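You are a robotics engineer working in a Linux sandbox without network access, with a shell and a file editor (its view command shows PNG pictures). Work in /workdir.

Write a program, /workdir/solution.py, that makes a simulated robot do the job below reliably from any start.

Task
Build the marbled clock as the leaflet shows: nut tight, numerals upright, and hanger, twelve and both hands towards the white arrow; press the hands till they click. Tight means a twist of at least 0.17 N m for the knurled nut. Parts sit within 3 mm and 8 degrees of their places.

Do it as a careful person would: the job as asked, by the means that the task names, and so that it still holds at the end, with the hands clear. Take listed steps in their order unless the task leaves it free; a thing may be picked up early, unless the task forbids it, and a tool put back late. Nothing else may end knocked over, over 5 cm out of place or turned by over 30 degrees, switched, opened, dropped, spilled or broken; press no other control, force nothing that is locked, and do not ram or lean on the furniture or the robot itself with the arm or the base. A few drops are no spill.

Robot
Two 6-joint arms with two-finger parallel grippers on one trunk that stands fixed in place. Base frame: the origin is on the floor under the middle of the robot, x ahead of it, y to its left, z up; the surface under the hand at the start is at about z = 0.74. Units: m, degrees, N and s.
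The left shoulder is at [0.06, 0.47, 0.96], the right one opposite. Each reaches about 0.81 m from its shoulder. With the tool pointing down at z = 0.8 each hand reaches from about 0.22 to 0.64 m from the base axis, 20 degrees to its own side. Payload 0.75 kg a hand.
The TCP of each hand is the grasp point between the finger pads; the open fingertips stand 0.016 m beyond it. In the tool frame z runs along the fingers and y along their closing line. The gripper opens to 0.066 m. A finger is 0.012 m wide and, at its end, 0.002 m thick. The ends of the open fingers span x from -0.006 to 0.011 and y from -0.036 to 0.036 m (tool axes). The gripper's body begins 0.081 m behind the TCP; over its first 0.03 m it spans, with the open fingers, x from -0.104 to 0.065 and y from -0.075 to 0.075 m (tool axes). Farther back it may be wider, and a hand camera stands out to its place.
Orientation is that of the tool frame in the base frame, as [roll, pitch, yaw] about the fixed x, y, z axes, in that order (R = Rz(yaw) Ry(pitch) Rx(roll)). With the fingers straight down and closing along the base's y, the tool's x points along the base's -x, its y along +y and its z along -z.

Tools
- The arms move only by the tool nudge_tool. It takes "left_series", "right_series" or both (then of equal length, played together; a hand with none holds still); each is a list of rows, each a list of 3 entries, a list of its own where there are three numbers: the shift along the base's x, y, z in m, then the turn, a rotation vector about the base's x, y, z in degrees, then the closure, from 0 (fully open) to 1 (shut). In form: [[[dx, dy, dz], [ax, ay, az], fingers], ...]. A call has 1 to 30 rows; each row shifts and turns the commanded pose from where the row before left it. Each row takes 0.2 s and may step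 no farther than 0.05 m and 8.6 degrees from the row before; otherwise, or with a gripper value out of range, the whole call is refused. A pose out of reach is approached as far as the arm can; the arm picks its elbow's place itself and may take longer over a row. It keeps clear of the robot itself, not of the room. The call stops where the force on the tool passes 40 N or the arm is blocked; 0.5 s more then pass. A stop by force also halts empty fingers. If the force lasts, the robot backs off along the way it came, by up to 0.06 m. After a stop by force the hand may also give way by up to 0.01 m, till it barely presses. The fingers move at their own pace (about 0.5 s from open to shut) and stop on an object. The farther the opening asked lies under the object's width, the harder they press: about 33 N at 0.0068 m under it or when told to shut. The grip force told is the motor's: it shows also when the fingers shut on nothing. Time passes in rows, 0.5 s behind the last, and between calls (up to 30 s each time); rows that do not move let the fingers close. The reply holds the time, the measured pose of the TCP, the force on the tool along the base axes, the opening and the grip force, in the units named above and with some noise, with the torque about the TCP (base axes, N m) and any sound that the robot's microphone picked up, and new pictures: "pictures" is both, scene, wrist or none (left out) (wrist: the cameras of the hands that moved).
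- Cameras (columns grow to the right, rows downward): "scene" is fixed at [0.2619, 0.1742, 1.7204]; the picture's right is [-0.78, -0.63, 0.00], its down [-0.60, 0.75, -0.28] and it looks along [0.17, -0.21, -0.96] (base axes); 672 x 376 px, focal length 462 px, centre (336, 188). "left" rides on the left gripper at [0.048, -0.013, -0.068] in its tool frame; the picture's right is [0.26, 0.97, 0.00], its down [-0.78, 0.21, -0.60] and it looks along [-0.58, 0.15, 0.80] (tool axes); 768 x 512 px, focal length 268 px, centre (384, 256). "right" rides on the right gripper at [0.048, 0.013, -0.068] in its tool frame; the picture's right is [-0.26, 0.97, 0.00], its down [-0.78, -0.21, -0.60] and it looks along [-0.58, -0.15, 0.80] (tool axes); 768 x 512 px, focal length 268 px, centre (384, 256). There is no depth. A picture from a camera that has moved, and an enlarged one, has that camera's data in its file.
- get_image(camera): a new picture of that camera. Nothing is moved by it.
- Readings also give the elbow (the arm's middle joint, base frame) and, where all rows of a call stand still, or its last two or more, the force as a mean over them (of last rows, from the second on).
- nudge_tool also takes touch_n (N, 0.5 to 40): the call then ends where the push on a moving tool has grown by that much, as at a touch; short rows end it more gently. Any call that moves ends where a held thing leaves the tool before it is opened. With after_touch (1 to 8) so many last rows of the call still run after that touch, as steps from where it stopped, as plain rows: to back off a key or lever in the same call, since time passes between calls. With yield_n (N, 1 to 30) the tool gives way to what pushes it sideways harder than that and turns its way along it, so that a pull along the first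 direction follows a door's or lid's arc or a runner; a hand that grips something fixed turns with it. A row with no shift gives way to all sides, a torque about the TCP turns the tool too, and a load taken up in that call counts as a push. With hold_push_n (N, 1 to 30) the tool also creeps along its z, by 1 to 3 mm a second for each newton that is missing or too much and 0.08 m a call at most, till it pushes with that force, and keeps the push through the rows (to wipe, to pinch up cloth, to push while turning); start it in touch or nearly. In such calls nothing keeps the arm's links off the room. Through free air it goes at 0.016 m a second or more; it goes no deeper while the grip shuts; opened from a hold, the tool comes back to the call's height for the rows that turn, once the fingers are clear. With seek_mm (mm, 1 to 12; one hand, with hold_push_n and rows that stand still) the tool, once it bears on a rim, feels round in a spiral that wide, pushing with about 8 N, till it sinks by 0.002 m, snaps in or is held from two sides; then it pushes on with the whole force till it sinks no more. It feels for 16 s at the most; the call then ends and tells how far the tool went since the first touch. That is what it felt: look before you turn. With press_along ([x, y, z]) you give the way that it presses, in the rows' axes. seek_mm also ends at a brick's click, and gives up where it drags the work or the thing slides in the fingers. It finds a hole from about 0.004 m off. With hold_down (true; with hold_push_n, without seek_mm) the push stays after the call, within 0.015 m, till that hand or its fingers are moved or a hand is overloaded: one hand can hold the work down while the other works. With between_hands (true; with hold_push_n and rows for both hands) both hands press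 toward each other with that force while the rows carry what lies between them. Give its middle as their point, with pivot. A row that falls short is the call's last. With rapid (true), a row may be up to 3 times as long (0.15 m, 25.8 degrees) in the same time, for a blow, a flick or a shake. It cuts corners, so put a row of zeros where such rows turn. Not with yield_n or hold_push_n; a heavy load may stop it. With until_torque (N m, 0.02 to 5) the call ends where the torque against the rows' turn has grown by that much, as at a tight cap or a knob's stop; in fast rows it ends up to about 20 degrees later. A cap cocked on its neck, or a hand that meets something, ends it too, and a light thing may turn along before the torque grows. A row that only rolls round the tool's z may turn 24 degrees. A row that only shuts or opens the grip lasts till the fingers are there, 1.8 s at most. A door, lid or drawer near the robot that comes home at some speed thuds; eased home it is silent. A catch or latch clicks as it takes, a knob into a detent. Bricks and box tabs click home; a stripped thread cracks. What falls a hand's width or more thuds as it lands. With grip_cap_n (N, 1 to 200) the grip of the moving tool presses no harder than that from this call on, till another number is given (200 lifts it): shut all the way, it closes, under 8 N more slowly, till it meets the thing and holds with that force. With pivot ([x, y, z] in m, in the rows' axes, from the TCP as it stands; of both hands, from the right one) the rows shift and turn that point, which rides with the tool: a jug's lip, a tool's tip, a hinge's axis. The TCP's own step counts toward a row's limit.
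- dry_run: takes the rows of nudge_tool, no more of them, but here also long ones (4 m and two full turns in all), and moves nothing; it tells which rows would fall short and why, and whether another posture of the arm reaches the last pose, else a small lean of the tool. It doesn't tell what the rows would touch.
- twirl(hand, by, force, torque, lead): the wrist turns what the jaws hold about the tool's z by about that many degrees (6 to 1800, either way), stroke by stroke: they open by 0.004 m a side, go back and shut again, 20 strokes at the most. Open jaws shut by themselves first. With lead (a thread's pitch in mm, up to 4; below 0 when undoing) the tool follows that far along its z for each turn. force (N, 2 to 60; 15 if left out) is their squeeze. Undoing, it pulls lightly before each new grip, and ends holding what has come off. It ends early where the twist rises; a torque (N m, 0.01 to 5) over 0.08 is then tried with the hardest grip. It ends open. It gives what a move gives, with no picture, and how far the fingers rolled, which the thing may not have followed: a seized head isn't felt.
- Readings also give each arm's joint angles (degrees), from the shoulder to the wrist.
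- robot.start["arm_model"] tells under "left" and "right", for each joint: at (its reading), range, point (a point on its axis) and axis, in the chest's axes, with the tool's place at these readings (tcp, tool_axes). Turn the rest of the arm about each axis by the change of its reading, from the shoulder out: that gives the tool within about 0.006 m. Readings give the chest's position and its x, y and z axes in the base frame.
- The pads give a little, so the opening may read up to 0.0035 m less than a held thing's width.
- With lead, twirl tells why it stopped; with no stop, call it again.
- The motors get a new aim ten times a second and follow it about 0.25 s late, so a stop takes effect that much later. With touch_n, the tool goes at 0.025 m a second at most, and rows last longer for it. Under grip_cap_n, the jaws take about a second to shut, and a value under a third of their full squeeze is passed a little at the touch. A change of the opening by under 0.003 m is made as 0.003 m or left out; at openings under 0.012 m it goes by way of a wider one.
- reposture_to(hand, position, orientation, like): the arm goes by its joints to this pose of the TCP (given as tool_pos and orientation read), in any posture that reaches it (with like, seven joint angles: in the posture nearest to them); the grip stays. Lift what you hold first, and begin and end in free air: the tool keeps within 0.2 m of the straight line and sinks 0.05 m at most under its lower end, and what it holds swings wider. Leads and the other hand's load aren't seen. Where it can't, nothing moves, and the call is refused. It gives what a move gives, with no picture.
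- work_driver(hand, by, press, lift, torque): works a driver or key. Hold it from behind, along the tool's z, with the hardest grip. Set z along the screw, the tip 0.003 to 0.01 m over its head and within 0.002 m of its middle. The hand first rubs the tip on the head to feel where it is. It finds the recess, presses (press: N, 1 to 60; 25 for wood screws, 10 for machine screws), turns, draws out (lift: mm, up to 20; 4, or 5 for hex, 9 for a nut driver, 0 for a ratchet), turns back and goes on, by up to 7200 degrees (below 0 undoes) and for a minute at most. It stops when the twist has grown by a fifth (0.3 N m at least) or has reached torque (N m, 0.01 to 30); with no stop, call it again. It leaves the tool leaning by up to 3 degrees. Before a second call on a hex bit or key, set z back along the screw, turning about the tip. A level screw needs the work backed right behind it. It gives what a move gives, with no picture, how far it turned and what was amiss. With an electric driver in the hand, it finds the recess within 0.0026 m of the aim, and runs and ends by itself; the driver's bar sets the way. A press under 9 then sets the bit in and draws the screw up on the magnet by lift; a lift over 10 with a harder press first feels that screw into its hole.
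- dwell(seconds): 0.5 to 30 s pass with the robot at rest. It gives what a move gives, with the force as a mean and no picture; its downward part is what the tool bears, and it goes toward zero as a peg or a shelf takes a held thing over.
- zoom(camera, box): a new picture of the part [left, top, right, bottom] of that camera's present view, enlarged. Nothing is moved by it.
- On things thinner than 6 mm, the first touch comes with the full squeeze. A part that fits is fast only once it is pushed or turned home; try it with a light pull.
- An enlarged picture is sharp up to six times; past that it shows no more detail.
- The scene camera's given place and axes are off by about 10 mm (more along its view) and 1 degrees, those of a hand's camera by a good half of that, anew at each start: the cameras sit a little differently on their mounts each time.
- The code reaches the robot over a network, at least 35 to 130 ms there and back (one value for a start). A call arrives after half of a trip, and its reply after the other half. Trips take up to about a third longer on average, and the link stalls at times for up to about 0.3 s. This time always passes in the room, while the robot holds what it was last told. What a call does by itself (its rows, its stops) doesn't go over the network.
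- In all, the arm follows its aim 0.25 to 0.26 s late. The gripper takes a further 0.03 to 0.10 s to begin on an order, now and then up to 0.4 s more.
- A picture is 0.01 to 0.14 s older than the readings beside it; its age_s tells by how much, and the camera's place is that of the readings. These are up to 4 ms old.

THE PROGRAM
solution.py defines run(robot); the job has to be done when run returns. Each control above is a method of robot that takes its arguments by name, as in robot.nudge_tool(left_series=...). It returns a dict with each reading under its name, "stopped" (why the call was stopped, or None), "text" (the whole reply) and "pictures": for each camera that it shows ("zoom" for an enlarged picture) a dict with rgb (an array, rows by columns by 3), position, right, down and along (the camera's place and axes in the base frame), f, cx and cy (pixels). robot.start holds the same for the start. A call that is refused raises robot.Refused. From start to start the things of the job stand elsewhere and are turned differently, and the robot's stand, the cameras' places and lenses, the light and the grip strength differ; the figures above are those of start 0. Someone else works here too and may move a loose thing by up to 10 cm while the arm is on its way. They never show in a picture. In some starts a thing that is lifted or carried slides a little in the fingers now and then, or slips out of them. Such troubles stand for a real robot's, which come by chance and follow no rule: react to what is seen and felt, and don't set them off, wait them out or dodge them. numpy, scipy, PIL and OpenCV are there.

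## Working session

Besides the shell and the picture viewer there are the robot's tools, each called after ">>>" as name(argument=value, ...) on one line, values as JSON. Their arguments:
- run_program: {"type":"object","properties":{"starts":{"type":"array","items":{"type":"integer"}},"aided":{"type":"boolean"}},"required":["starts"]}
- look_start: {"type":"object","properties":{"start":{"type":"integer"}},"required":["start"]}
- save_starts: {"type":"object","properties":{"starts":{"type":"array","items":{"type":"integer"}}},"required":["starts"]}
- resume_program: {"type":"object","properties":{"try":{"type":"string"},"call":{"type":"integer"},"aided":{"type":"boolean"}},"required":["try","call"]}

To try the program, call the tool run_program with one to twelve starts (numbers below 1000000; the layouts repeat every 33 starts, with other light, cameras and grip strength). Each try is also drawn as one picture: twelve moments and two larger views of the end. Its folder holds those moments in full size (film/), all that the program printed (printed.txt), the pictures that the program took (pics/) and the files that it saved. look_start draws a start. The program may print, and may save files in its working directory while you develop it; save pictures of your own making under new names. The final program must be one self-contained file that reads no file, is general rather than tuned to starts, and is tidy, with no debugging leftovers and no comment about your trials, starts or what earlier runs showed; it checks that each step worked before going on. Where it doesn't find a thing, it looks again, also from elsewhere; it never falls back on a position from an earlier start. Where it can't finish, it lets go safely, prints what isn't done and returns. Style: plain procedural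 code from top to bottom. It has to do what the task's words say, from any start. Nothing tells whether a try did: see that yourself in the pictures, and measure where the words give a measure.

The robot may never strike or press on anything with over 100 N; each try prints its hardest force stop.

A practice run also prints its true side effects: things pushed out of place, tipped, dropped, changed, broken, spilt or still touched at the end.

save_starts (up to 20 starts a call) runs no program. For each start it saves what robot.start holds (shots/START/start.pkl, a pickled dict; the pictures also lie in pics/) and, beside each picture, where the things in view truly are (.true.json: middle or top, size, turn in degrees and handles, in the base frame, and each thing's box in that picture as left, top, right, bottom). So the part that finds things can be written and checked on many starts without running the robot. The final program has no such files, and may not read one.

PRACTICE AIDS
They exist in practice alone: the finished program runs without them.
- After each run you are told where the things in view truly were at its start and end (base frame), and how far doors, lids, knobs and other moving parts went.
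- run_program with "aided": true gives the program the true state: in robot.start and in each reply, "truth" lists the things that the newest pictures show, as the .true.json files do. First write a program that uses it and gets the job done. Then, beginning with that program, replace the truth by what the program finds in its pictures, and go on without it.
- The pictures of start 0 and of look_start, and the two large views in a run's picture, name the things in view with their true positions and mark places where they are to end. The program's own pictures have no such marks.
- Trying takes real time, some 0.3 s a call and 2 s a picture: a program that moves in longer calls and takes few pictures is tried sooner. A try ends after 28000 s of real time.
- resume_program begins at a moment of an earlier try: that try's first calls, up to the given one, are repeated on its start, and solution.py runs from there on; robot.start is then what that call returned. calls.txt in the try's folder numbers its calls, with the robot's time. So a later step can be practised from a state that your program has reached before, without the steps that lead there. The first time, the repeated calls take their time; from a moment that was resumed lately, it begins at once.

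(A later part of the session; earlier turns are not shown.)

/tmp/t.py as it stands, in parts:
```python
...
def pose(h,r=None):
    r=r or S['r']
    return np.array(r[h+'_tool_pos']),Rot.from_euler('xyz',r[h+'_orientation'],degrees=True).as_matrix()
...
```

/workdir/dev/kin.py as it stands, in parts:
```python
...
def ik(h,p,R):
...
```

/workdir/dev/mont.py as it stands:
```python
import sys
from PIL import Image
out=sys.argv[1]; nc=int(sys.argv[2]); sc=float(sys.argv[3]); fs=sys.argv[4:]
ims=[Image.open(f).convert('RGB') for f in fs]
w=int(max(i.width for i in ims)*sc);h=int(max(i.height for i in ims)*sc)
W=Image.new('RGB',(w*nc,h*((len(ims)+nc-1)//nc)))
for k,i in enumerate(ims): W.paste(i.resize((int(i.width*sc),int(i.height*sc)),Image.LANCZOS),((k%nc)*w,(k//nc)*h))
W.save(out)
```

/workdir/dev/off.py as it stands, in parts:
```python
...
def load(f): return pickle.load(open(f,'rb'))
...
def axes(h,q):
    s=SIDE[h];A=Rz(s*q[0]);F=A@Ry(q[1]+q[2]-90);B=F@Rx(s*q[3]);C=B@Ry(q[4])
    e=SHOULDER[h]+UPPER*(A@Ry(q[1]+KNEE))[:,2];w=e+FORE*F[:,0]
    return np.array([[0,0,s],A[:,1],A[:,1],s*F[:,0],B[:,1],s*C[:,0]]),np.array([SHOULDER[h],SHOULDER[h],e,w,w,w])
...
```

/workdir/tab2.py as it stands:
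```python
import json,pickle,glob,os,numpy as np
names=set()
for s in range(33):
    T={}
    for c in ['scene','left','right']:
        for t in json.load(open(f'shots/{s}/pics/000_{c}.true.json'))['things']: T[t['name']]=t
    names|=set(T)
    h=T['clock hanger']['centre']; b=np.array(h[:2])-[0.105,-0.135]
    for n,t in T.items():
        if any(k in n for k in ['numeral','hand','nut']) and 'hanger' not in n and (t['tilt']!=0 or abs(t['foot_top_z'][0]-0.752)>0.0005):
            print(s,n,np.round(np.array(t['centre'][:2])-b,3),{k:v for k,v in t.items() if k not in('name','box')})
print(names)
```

```bash
cd /workdir && python3 tab2.py | head -120; cat shots/0/*/*.true.json 2>/dev/null | head -60; ls shots/0 shots/0/*
```

```text
1 knurled nut [ 0.172 -0.123] {'centre': [0.622, 0.077, 0.752], 'size': [0.025, 0.025, 0.009], 'yaw': -68.0, 'tilt': 90, 'foot_top_z': [0.735, 0.768]}
2 minute hand [ 0.18  -0.214] {'centre': [0.63, -0.164, 0.745], 'size': [0.017, 0.074, 0.011], 'yaw': -8.0, 'tilt': 180, 'foot_top_z': [0.74, 0.751]}
4 numeral three peg [ 0.173 -0.292] {'centre': [0.573, -0.192, 0.748], 'size': [0.021, 0.021, 0.016], 'yaw': 73.0, 'tilt': 0, 'foot_top_z': [0.74, 0.756]}
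4 hour hand [ 0.175 -0.141] {'centre': [0.575, -0.041, 0.744], 'size': [0.017, 0.056, 0.008], 'yaw': -157.0, 'tilt': 0, 'foot_top_z': [0.74, 0.748]}
5 numeral three peg [ 0.221 -0.26 ] {'centre': [0.671, -0.21, 0.748], 'size': [0.021, 0.021, 0.016], 'yaw': -166.0, 'tilt': 180, 'foot_top_z': [0.74, 0.756]}
5 numeral nine peg [ 0.047 -0.147] {'centre': [0.497, -0.097, 0.76], 'size': [0.021, 0.021, 0.016], 'yaw': -60.0, 'tilt': 42, 'foot_top_z': [0.747, 0.773]}
6 hour hand [0.167 0.069] {'centre': [0.617, 0.119, 0.747], 'size': [0.017, 0.056, 0.008], 'yaw': -91.0, 'tilt': 90, 'foot_top_z': [0.735, 0.759]}
7 minute hand [ 0.176 -0.21 ] {'centre': [0.626, -0.21, 0.746], 'size': [0.017, 0.074, 0.011], 'yaw': -92.0, 'tilt': 90, 'foot_top_z': [0.733, 0.759]}
9 numeral three peg [0.199 0.019] {'centre': [0.649, 0.069, 0.748], 'size': [0.021, 0.021, 0.016], 'yaw': 177.0, 'tilt': 180, 'foot_top_z': [0.74, 0.756]}
9 knurled nut [ 0.166 -0.082] {'centre': [0.616, -0.032, 0.752], 'size': [0.025, 0.025, 0.009], 'yaw': -33.0, 'tilt': 50, 'foot_top_z': [0.736, 0.767]}
11 numeral three peg [ 0.06  -0.278] {'centre': [0.46, -0.278, 0.762], 'size': [0.021, 0.021, 0.016], 'yaw': 87.0, 'tilt': 90, 'foot_top_z': [0.75, 0.775]}
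13 numeral twelve peg [ 0.208 -0.271] {'centre': [0.608, -0.221, 0.748], 'size': [0.021, 0.021, 0.016], 'yaw': -150.0, 'tilt': 180, 'foot_top_z': [0.74, 0.756]}
14 knurled nut [ 0.176 -0.15 ] {'centre': [0.626, -0.1, 0.744], 'size': [0.025, 0.025, 0.009], 'yaw': -109.0, 'tilt': 0, 'foot_top_z': [0.74, 0.749]}
16 numeral nine peg [ 0.169 -0.186] {'centre': [0.569, -0.086, 0.748], 'size': [0.021, 0.021, 0.016], 'yaw': -114.0, 'tilt': 42, 'foot_top_z': [0.735, 0.761]}
17 numeral six peg [ 0.174 -0.107] {'centre': [0.624, -0.057, 0.748], 'size': [0.021, 0.021, 0.016], 'yaw': -149.0, 'tilt': 0, 'foot_top_z': [0.74, 0.756]}
20 numeral six peg [-0.189 -0.137] {'centre': [0.261, -0.187, 0.751], 'size': [0.021, 0.021, 0.016], 'yaw': 158.0, 'tilt': 90, 'foot_top_z': [0.738, 0.763]}
20 hour hand [ 0.188 -0.097] {'centre': [0.638, -0.147, 0.744], 'size': [0.017, 0.056, 0.008], 'yaw': 160.0, 'tilt': 180, 'foot_top_z': [0.74, 0.748]}
22 hour hand [0.175 0.026] {'centre': [0.575, 0.076, 0.747], 'size': [0.017, 0.056, 0.008], 'yaw': -109.0, 'tilt': 90, 'foot_top_z': [0.735, 0.759]}
25 numeral nine peg [ 0.174 -0.303] {'centre': [0.624, -0.253, 0.748], 'size': [0.021, 0.021, 0.016], 'yaw': 75.0, 'tilt': 42, 'foot_top_z': [0.735, 0.761]}
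26 numeral nine peg [ 0.194 -0.153] {'centre': [0.594, -0.053, 0.748], 'size': [0.021, 0.021, 0.016], 'yaw': 41.0, 'tilt': 180, 'foot_top_z': [0.74, 0.756]}
29 numeral twelve peg [ 0.192 -0.266] {'centre': [0.592, -0.266, 0.748], 'size': [0.021, 0.021, 0.016], 'yaw': -176.0, 'tilt': 180, 'foot_top_z': [0.74, 0.756]}
29 numeral three peg [ 0.209 -0.063] {'centre': [0.609, -0.063, 0.748], 'size': [0.021, 0.021, 0.016], 'yaw': -111.0, 'tilt': 180, 'foot_top_z': [0.74, 0.756]}
31 knurled nut [ 0.172 -0.122] {'centre': [0.572, -0.122, 0.752], 'size': [0.025, 0.025, 0.009], 'yaw': -98.0, 'tilt': 90, 'foot_top_z': [0.735, 0.768]}
{'hour hand', 'numeral three peg', 'knurled nut', 'rubber washer', 'leaflet', 'guide peg', 'clock movement', 'thick pin', 'numeral six peg', 'numeral twelve peg', 'minute hand', 'folded paint shirt', 'thin pin', 'clock hanger', 'numeral nine peg', 'marbled clock face', 'green lesson board'}
{"time_s": 0.0, "things": [{"name": "clock hanger", "centre": [0.555, -0.185, 0.761], "size": [0.026, 0.054, 0.002], "yaw": -90.0, "tilt": 0, "foot_top_z": [0.76, 0.762]}, {"name": "rubber washer", "centre": [0.555, -0.25, 0.761], "size": [0.03, 0.03, 0.003], "yaw": 90.0, "tilt": 0, "foot_top_z": [0.76, 0.763], "box": [95, 211, 118, 222]}, {"name": "marbled clock face", "centre": [0.45, 0.155, 0.786], "size": [0.16, 0.16, 0.008], "yaw": -65.0, "tilt": 0, "foot_top_z": [0.782, 0.79], "box": [353, 178, 479, 288]}, {"name": "numeral twelve peg", "centre": [0.531, -0.129, 0.76], "size": [0.021, 0.021, 0.016], "yaw": 15.0, "tilt": 0, "foot_top_z": [0.752, 0.768]}, {"name": "numeral three peg", "centre": [0.606, -0.08, 0.76], "size": [0.021, 0.021, 0.016], "yaw": -137.0, "tilt": 0, "foot_top_z": [0.752, 0.768]}, {"name": "numeral six peg", "centre": [0.366, -0.193, 0.76],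 "size": [0.021, 0.021, 0.016], "yaw": 20.0, "tilt": 0, "foot_top_z": [0.752, 0.768], "box": [102, 63, 132, 88]}, {"name": "numeral nine peg", "centre": [0.356, -0.129, 0.76], "size": [0.021, 0.021, 0.016], "yaw": 64.0, "tilt": 0, "foot_top_z": [0.752, 0.768], "box": [170, 73, 197, 97]}, {"name": "knurled nut", "centre": [0.454, -0.15, 0.756], "size": [0.025, 0.025, 0.009], "yaw": -58.0, "tilt": 0, "foot_top_z": [0.752, 0.761], "box": [166, 159, 192, 181]}, {"name": "hour hand", "centre": [0.307, -0.202, 0.756], "size": [0.017, 0.056, 0.008], "yaw": -98.0, "tilt": 0, "foot_top_z": [0.752, 0.76], "box": [94, 0, 109, 34]}, {"name": "minute hand", "centre": [0.543, -0.045, 0.757], "size": [0.017, 0.074, 0.011], "yaw": 10.0, "tilt": 0, "foot_top_z": [0.752, 0.763], "box": [267, 246, 290, 251]}, {"name": "clock movement", "centre": [0.45, -0.05, 0.78], "size": [0.056, 0.056, 0.055], "yaw": -90.0, "tilt": 0, "foot_top_z": [0.752, 0.807], "box": [235, 163, 285, 201]}, {"name": "green lesson board", "centre": [0.45, -0.05, 0.761], "size": [0.6, 0.32, 0.042], "yaw": -90.0, "tilt": 0, "foot_top_z": [0.74, 0.782], "box": [0, 0, 538, 317]}, {"name": "thin pin", "centre": [0.336, 0.335, 0.774], "size": [0.012, 0.012, 0.061], "yaw": 90.0, "tilt": 2, "foot_top_z": [0.744, 0.805], "box": [582, 188, 609, 208]}, {"name": "thick pin", "centre": [0.374, 0.335, 0.774], "size": [0.012, 0.012, 0.061], "yaw": 90.0, "tilt": 2, "foot_top_z": [0.744, 0.805], "box": [561, 216, 587, 235]}, {"name": "thick pin", "centre": [0.415, 0.336, 0.774], "size": [0.012, 0.012, 0.061], "yaw": 90.0, "tilt": 2, "foot_top_z": [0.744, 0.805], "box": [542, 241, 565, 263]}, {"name": "folded paint shirt", "centre": [0.43, -0.485, 0.771], "size": [0.189, 0.229, 0.021], "yaw": -89.0, "tilt": 0, "foot_top_z": [0.761, 0.782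]}]}{"time_s": 0.0, "things": [{"name": "clock hanger", "centre": [0.555, -0.185, 0.761], "size": [0.026, 0.054, 0.002], "yaw": -90.0, "tilt": 0, "foot_top_z": [0.76, 0.762], "box": [464, 211, 484, 245]}, {"name": "rubber washer", "centre": [0.555, -0.25, 0.761], "size": [0.03, 0.03, 0.003], "yaw": 90.0, "tilt": 0, "foot_top_z": [0.76, 0.763], "box": [420, 228, 440, 246]}, {"name": "marbled clock face", "centre": [0.45, 0.155, 0.786], "size": [0.16, 0.16, 0.008], "yaw": -65.0, "tilt": 0, "foot_top_z": [0.782, 0.79], "box": [740, 61, 768, 158]}, {"name": "numeral twelve peg", "centre": [0.531, -0.129, 0.76], "size": [0.021, 0.021, 0.016], "yaw": 15.0, "tilt": 0, "foot_top_z": [0.752, 0.768], "box": [507, 198, 525, 214]}, {"name": "numeral three peg", "centre": [0.606, -0.08, 0.76], "size": [0.021, 0.021, 0.016], "yaw": -137.0, "tilt": 0, "foot_top_z": [0.752, 0.768]}, {"name": "numeral six peg", "centre": [0.366, -0.193, 0.76], "size": [0.021, 0.021, 0.016], "yaw": 20.0, "tilt": 0, "foot_top_z": [0.752, 0.768], "box": [443, 69, 464, 93]}, {"name": "numeral nine peg", "centre": [0.356, -0.129, 0.76], "size": [0.021, 0.021, 0.016], "yaw": 64.0, "tilt": 0, "foot_top_z": [0.752, 0.768], "box": [505, 36, 531, 63]}, {"name": "knurled nut", "centre": [0.454, -0.15, 0.756], "size": [0.025, 0.025, 0.009], "yaw": -58.0, "tilt": 0, "foot_top_z": [0.752, 0.761], "box": [485, 141, 509, 163]}, {"name": "hour hand", "centre": [0.307, -0.202, 0.756], "size": [0.017, 0.056, 0.008], "yaw": -98.0, "tilt": 0, "foot_top_z": [0.752, 0.76], "box": [427, 0, 444, 49]}, {"name": "minute hand", "centre": [0.543, -0.045, 0.757], "size": [0.017, 0.074, 0.011], "yaw": 10.0, "tilt": 0, "foot_top_z": [0.752, 0.763], "box": [549, 187, 611, 212]}, {"name": "clock movement", "centre": [0.45, -0.05, 0.78],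 "size": [0.056, 0.056, 0.055], "yaw": -90.0, "tilt": 0, "foot_top_z": [0.752, 0.807], "box": [561, 92, 627, 158]}, {"name": "green lesson board", "centre": [0.45, -0.05, 0.761], "size": [0.6, 0.32, 0.042], "yaw": -90.0, "tilt": 0, "foot_top_z": [0.74, 0.782], "box": [294, 0, 768, 271]}, {"name": "thin pin", "centre": [0.336, 0.335, 0.774], "size": [0.012, 0.012, 0.061], "yaw": 90.0, "tilt": 2, "foot_top_z": [0.744, 0.805]}, {"name": "thick pin", "centre": [0.374, 0.335, 0.774], "size": [0.012, 0.012, 0.061], "yaw": 90.0, "tilt": 2, "foot_top_z": [0.744, 0.805]}, {"name": "thick pin", "centre": [0.415, 0.336, 0.774], "size": [0.012, 0.012, 0.061], "yaw": 90.0, "tilt": 2, "foot_top_z": [0.744, 0.805]}, {"name": "folded paint shirt", "centre": [0.43, -0.485, 0.771], "size": [0.189, 0.229, 0.021], "yaw": -89.0, "tilt": 0, "foot_top_z": [0.761, 0.782], "box": [146, 98, 331, 265]}]}{"time_s": 0.0, "things": [{"name": "clock hanger", "centre": [0.555, -0.185, 0.761], "size": [0.026, 0.054, 0.002], "yaw": -90.0, "tilt": 0, "foot_top_z": [0.76, 0.762], "box": [323, 106, 345, 125]}, {"name": "rubber washer", "centre": [0.555, -0.25, 0.761], "size": [0.03, 0.03, 0.003], "yaw": 90.0, "tilt": 0, "foot_top_z": [0.76, 0.763], "box": [345, 89, 358, 101]}, {"name": "marbled clock face", "centre": [0.45, 0.155, 0.786], "size": [0.16, 0.16, 0.008], "yaw": -65.0, "tilt": 0, "foot_top_z": [0.782, 0.79], "box": [232, 220, 305, 299]}, {"name": "numeral twelve peg", "centre": [0.531, -0.129, 0.76], "size": [0.021, 0.021, 0.016], "yaw": 15.0, "tilt": 0, "foot_top_z": [0.752, 0.768], "box": [322, 134, 332, 144]}, {"name": "numeral three peg", "centre": [0.606, -0.08, 0.76], "size": [0.021, 0.021, 0.016], "yaw": -137.0, "tilt": 0, "foot_top_z": [0.752, 0.768], "box": [283, 131, 292, 141]}, {"name":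 "numeral six peg", "centre": [0.366, -0.193, 0.76], "size": [0.021, 0.021, 0.016], "yaw": 20.0, "tilt": 0, "foot_top_z": [0.752, 0.768], "box": [398, 155, 408, 165]}, {"name": "numeral nine peg", "centre": [0.356, -0.129, 0.76], "size": [0.021, 0.021, 0.016], "yaw": 64.0, "tilt": 0, "foot_top_z": [0.752, 0.768], "box": [384, 179, 394, 189]}, {"name": "knurled nut", "centre": [0.454, -0.15, 0.756], "size": [0.025, 0.025, 0.009], "yaw": -58.0, "tilt": 0, "foot_top_z": [0.752, 0.761], "box": [354, 147, 365, 158]}, {"name": "hour hand", "centre": [0.307, -0.202, 0.756], "size": [0.017, 0.056, 0.008], "yaw": -98.0, "tilt": 0, "foot_top_z": [0.752, 0.76], "box": [417, 165, 436, 183]}, {"name": "minute hand", "centre": [0.543, -0.045, 0.757], "size": [0.017, 0.074, 0.011], "yaw": 10.0, "tilt": 0, "foot_top_z": [0.752, 0.763], "box": [292, 150, 309, 178]}, {"name": "clock movement", "centre": [0.45, -0.05, 0.78], "size": [0.056, 0.056, 0.055], "yaw": -90.0, "tilt": 0, "foot_top_z": [0.752, 0.807], "box": [316, 169, 350, 196]}, {"name": "green lesson board", "centre": [0.45, -0.05, 0.761], "size": [0.6, 0.32, 0.042], "yaw": -90.0, "tilt": 0, "foot_top_z": [0.74, 0.782], "box": [189, 55, 469, 346]}, {"name": "thin pin", "centre": [0.336, 0.335, 0.774], "size": [0.012, 0.012, 0.061], "yaw": 90.0, "tilt": 2, "foot_top_z": [0.744, 0.805], "box": [251, 366, 260, 373]}, {"name": "thick pin", "centre": [0.374, 0.335, 0.774], "size": [0.012, 0.012, 0.061], "yaw": 90.0, "tilt": 2, "foot_top_z": [0.744, 0.805], "box": [237, 354, 245, 361]}, {"name": "thick pin", "centre": [0.415, 0.336, 0.774], "size": [0.012, 0.012, 0.061], "yaw": 90.0, "tilt": 2, "foot_top_z": [0.744, 0.805], "box": [220, 340, 230, 347]}, {"name": "folded paint shirt", "centre": [0.43, -0.485, 0.771], "size": [0.189, 0.229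, 0.021], "yaw": -89.0, "tilt": 0, "foot_top_z": [0.761, 0.782], "box": [401, 25, 509, 100]}]}shots/0/start.pkl

shots/0:
pics
start.pkl

shots/0/pics:
000_left.json
000_left.png
000_left.true.json
000_right.json
000_right.png
000_right.true.json
000_scene.json
000_scene.png
000_scene.true.json
```

```bash
cd /workdir && cd runs/006_start20 && python3 ../../dev/mont.py ../../pics/a.png 4 0.5 hanger0.png washer0.png nut0.png nut1.png hour0.png hour1.png minute0.png minute1.png movement0.png movement1.png six0.png six1.png nine0.png nine1.png three0.png three1.png; cd /workdir; python3 dev/mont.py pics/b.png 3 0.66 runs/007_start0/c0{0,1,2,5,8,9}.png runs/007_start0/c{17,19,24}.png
```

```text
(no output)
```

View /workdir/pics/a.png

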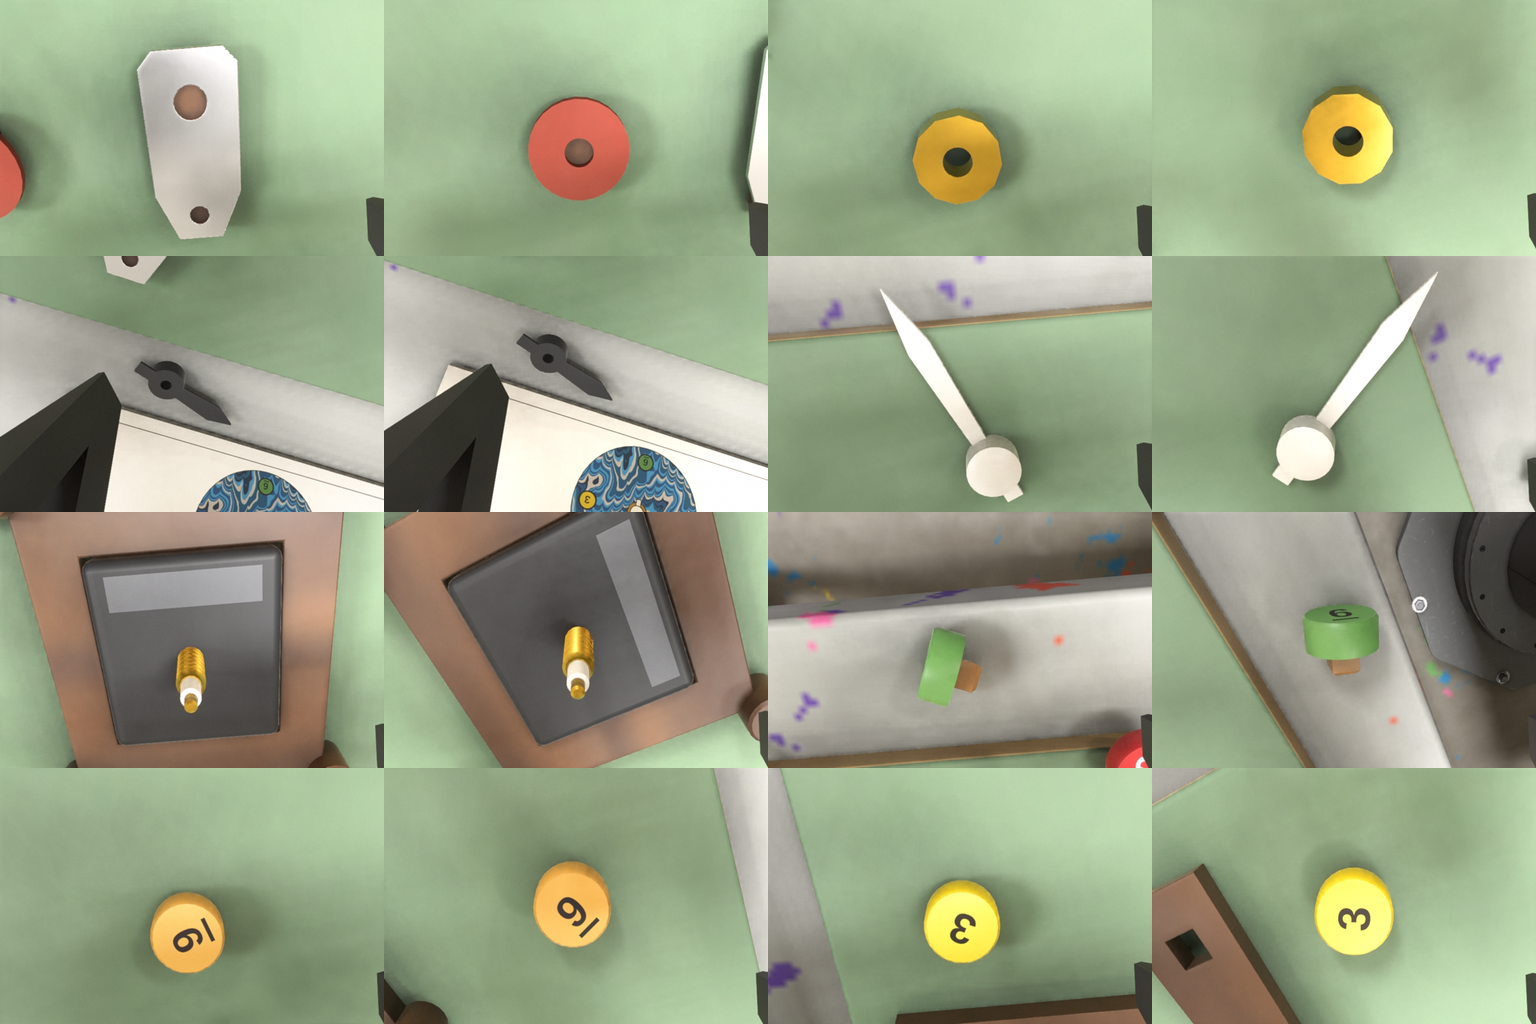

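View /workdir/pics/b.png

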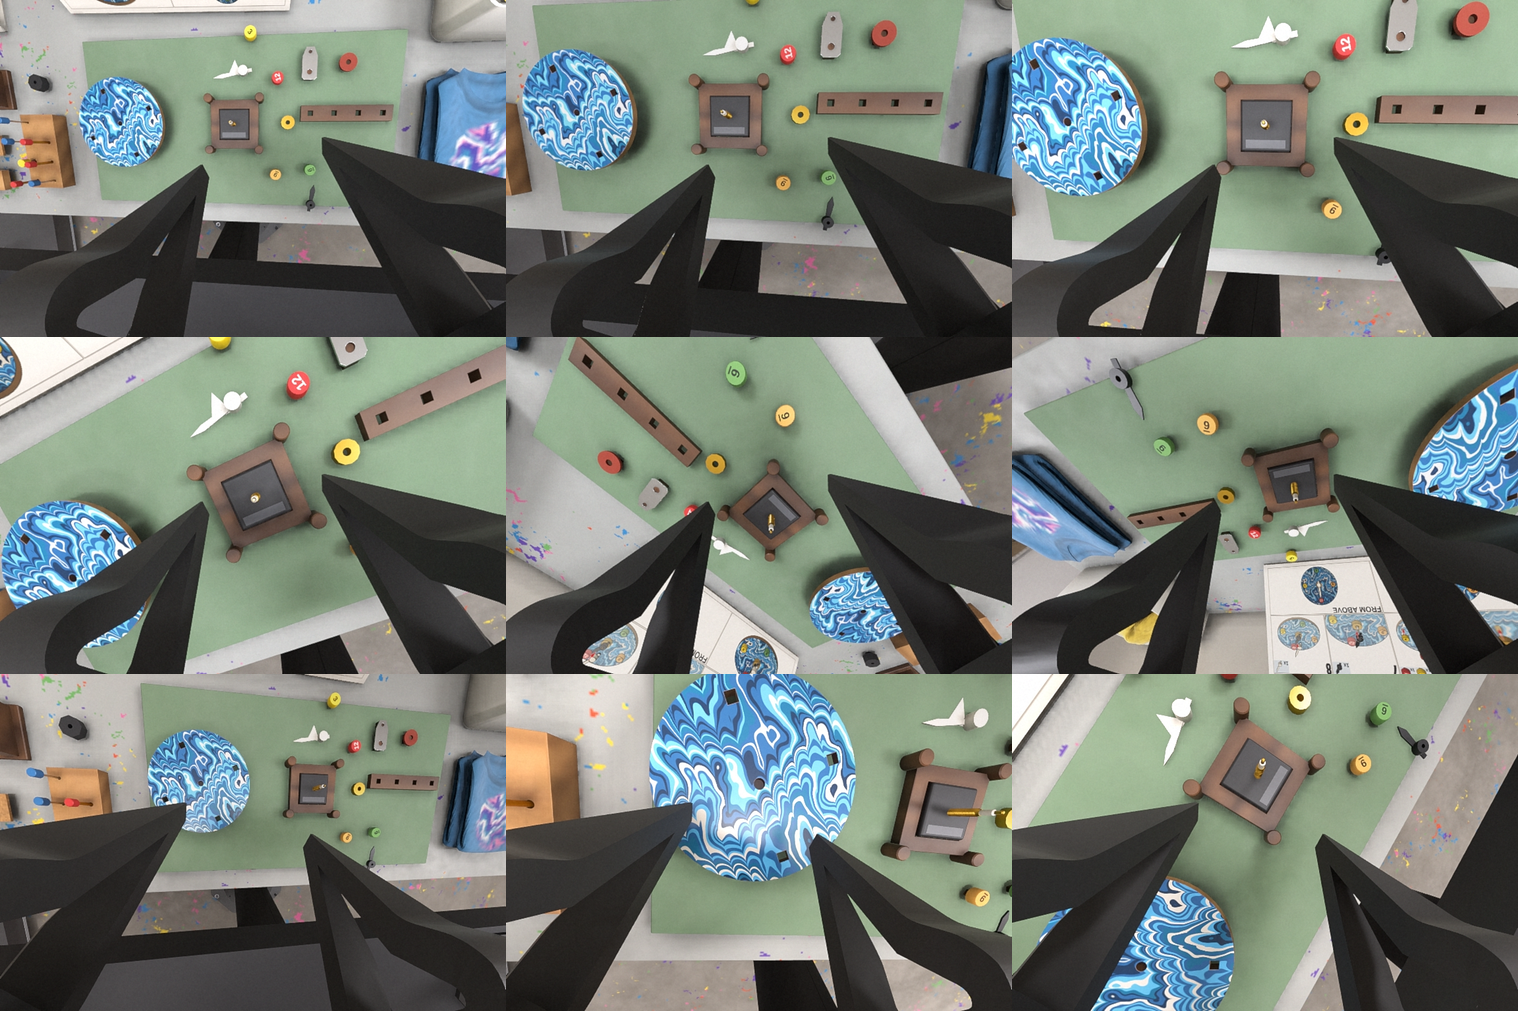

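```bash
cd /workdir && cat > /tmp/a.py <<'E'
exec(open('/workdir/dev/off.py').read())
p=load('runs/007_start0/c03.pkl')
print({k:v for k,v in p.items() if k not in('rgb','state','truth')})
print({k:v for k,v in p['state'].items() if 'left' not in k and k!='truth'})
L=load('runs/009_start0/log.pkl') if glob.glob('runs/009_start0/log.pkl') else None
print(glob.glob('runs/009_start0/*'),glob.glob('runs/005_start0/*'))
# joint stiffness from force readings
for f in ['runs/009_start0/log.pkl','runs/007_start0/log.pkl','runs/007_start33/log.pkl','runs/007_start66/log.pkl']:
    L=load(f);A=[];B=[]
    for e in L:
        if len(e)!=3: continue
        h,qs,r=e
        t,R=pose(h,r);q=ik(h,t,R);a,o=axes(h,q)
        F=np.array(r[h+'_wrist_force']);M=np.array(r[h+'_torque'])
        tau=np.array([a[i]@(np.cross(t-o[i],F)+M) for i in range(6)])
        A.append((qs[-1]-q+180)%360-180);B.append(tau)
    A=np.array(A);B=np.array(B)
    print(f,len(A))
    for j in range(6):
        c=np.polyfit(A[:,j],B[:,j],1);print(j,np.round(c,3),'res',np.round(np.std(B[:,j]-np.polyval(c,A[:,j])),3),'lag pct',np.round(np.percentile(A[:,j],[2,15,50,85,98]),2),'tau',np.round(np.percentile(B[:,j],[2,15,50,85,98]),2))
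E
python3 /tmp/a.py
```

```text
{'position': array([ 0.4494, -0.065 ,  0.9343]), 'right': array([ 0.1083, -0.9893, -0.0975]), 'down': array([-0.9784, -0.1233,  0.1657]), 'along': array([-0.1759,  0.0775, -0.9814]), 'f': 267.8, 'cx': 384.0, 'cy': 256.0, 'age_s': 0.107}
{'stopped': None, 'text': "time: 20.1\nleft_tool_pos: [0.3487, 0.5477, 1.001]\nleft_orientation: [-179.7, 1.8, -30.2]\nleft_wrist_force: [4.4, 1.2, 0.2]\nleft_mean force: [4.39, 1.11, 0.72]\nleft_torque: [0.02, 0.07, -0.07]\nleft_opening: 0.066\nleft_grip_force: 0.0\nleft_joint angles: [-14.1, -9.4, 0.0, 111.9, -1.5, 78.5, 136.0]\nleft_elbow: [0.0701, 0.472, 1.266]\nright_tool_pos: [0.4357, -0.0582, 0.8516]\nright_orientation: [178.6, -27.6, 20.1]\nright_wrist_force: [-7.2, -9.1, 0.9]\nright_mean force: [-7.37, -8.39, 1.77]\nright_torque: [-0.07, 0.02, -0.1]\nright_opening: 0.066\nright_grip_force: 0.0\nright_joint angles: [53.3, 34.2, 0.0, 84.9, -24.8, 40.7, -130.5]\nright_elbow: [0.1901, -0.2951, 1.174]\nright joints allow a turn about the tool's z of: [300.0, -40.0]\nchest position: [0.0001, -0.0, 0.9601]\nchest axes: [[1.0, 0.0, 0.0], [0.0, 1.0, 0.0], [0.0, 0.0, 1.0]]", 'time': 20.1, 'right_tool_pos': [0.4357, -0.0582, 0.8516], 'right_orientation': [178.6, -27.6, 20.1], 'right_wrist_force': [-7.2, -9.1, 0.9], 'right_mean force': [-7.37, -8.39, 1.77], 'right_torque': [-0.07, 0.02, -0.1], 'right_opening': 0.066, 'right_grip_force': 0.0, 'right_joint angles': [53.3, 34.2, 0.0, 84.9, -24.8, 40.7, -130.5], 'right_elbow': [0.1901, -0.2951, 1.174], "right joints allow a turn about the tool's z of": [300.0, -40.0], 'chest position': [0.0001, -0.0, 0.9601], 'chest axes': [[1.0, 0.0, 0.0], [0.0, 1.0, 0.0], [0.0, 0.0, 1.0]]}
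['runs/009_start0/film', 'runs/009_start0/calls.txt', 'runs/009_start0/solution.py', 'runs/009_start0/printed.txt', 'runs/009_start0/pics', 'runs/009_start0/log.pkl', 'runs/009_start0/film.png'] ['runs/005_start0/l1.png', 'runs/005_start0/r3.png', 'runs/005_start0/film', 'runs/005_start0/calls.txt', 'runs/005_start0/solution.py', 'runs/005_start0/l2.png', 'runs/005_start0/l3.png', 'runs/005_start0/l3.pkl', 'runs/005_start0/l0.png', 'runs/005_start0/l0.pkl', 'runs/005_start0/printed.txt', 'runs/005_start0/l1.pkl', 'runs/005_start0/pics', 'runs/005_start0/l2.pkl', 'runs/005_start0/r0.png', 'runs/005_start0/r0.pkl', 'runs/005_start0/r3.pkl', 'runs/005_start0/film.png']
runs/009_start0/log.pkl 137
0 [-2.373  0.099] res 0.436 lag pct [0.02 0.06 0.12 0.22 0.34] tau [-1.26 -0.81 -0.17  0.29  0.69]
1 [-0.732 -1.082] res 0.701 lag pct [-1.46 -0.97 -0.86 -0.73 -0.51] tau [-2.2  -1.32 -0.27  0.2   0.59]
2 [-2.815 -0.79 ] res 1.062 lag pct [-0.8  -0.41 -0.32 -0.1   0.49] tau [-2.29 -1.4  -0.13  1.42  2.79]
3 [-0.113 -0.082] res 0.152 lag pct [-0.97 -0.66 -0.52 -0.42  0.  ] tau [-0.37 -0.19 -0.01  0.12  0.3 ]
4 [-0.559  0.032] res 0.752 lag pct [-0.67 -0.4  -0.27 -0.21  0.21] tau [-1.07 -0.46  0.03  1.    1.91]
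5 [-0.018  0.023] res 0.044 lag pct [0.04 0.15 0.29 0.48 1.02] tau [-0.06 -0.02  0.01  0.06  0.13]
runs/007_start0/log.pkl 57
0 [-0.464 -0.386] res 0.597 lag pct [-1.84 -0.78 -0.09  0.62  0.76] tau [-1.56 -1.06 -0.25  0.46  0.92]
1 [-0.127 -0.07 ] res 1.06 lag pct [-1.51 -0.9  -0.26  0.14  0.73] tau [-2.01 -1.58  0.38  0.96  1.39]
2 [ 0.255 -0.111] res 2.769 lag pct [-0.9  -0.42  0.67  1.77  2.52] tau [-4.23 -2.63 -1.21  3.57  4.12]
3 [0.011 0.018] res 0.239 lag pct [-3.11 -2.09 -0.27  3.3   4.36] tau [-0.42 -0.24  0.04  0.29  0.38]
4 [-0.755 -1.147] res 1.681 lag pct [-3.65 -3.33 -1.76 -0.16  0.62] tau [-3.54 -2.06 -0.18  2.39  3.64]
5 [-0.    -0.043] res 0.076 lag pct [-4.79 -3.53  0.48  2.45  3.13] tau [-0.18 -0.11 -0.06  0.02  0.13]
runs/007_start33/log.pkl 57
0 [-0.605 -0.307] res 0.617 lag pct [-1.51 -0.73 -0.13  0.53  0.83] tau [-1.56 -1.08 -0.07  0.44  0.94]
1 [-0.218 -0.076] res 0.963 lag pct [-1.96 -1.43 -0.68 -0.05  0.16] tau [-2.36 -0.97  0.22  0.96  1.53]
2 [ 0.863 -0.703] res 2.823 lag pct [-0.57  0.18  1.01  1.87  3.1 ] tau [-4.27 -2.93 -0.49  3.55  4.09]
3 [-0.006  0.08 ] res 0.226 lag pct [-3.12 -1.9  -0.42  2.9   4.14] tau [-0.34 -0.18  0.09  0.33  0.43]
4 [-0.936 -1.49 ] res 1.627 lag pct [-3.91 -3.32 -1.88 -0.05  0.62] tau [-3.58 -1.96 -0.1   2.41  3.65]
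5 [-0.002 -0.042] res 0.075 lag pct [-4.49 -3.24  0.63  2.24  3.66] tau [-0.17 -0.12 -0.05  0.03  0.13]
runs/007_start66/log.pkl 57
0 [-0.625 -0.461] res 0.575 lag pct [-1.25 -0.71 -0.15  0.47  0.87] tau [-2.13 -0.99 -0.28  0.29  0.85]
1 [-0.194  0.108] res 0.914 lag pct [-1.73 -1.28 -0.55 -0.11  0.8 ] tau [-1.89 -0.64  0.41  1.05  1.83]
2 [ 0.399 -0.06 ] res 2.812 lag pct [-0.51 -0.14  0.86  1.61  2.67] tau [-4.24 -2.78  0.6   3.52  4.15]
3 [-0.008  0.036] res 0.216 lag pct [-2.94 -1.73 -0.51  3.    4.15] tau [-0.33 -0.22  0.06  0.25  0.48]
4 [-0.775 -1.133] res 1.733 lag pct [-4.35 -2.95 -1.84 -0.18  0.3 ] tau [-3.57 -1.91 -0.03  2.4   3.59]
5 [ 0.003 -0.04 ] res 0.068 lag pct [-4.41 -3.18  0.51  1.93  3.05] tau [-0.16 -0.11 -0.04  0.02  0.14]
```

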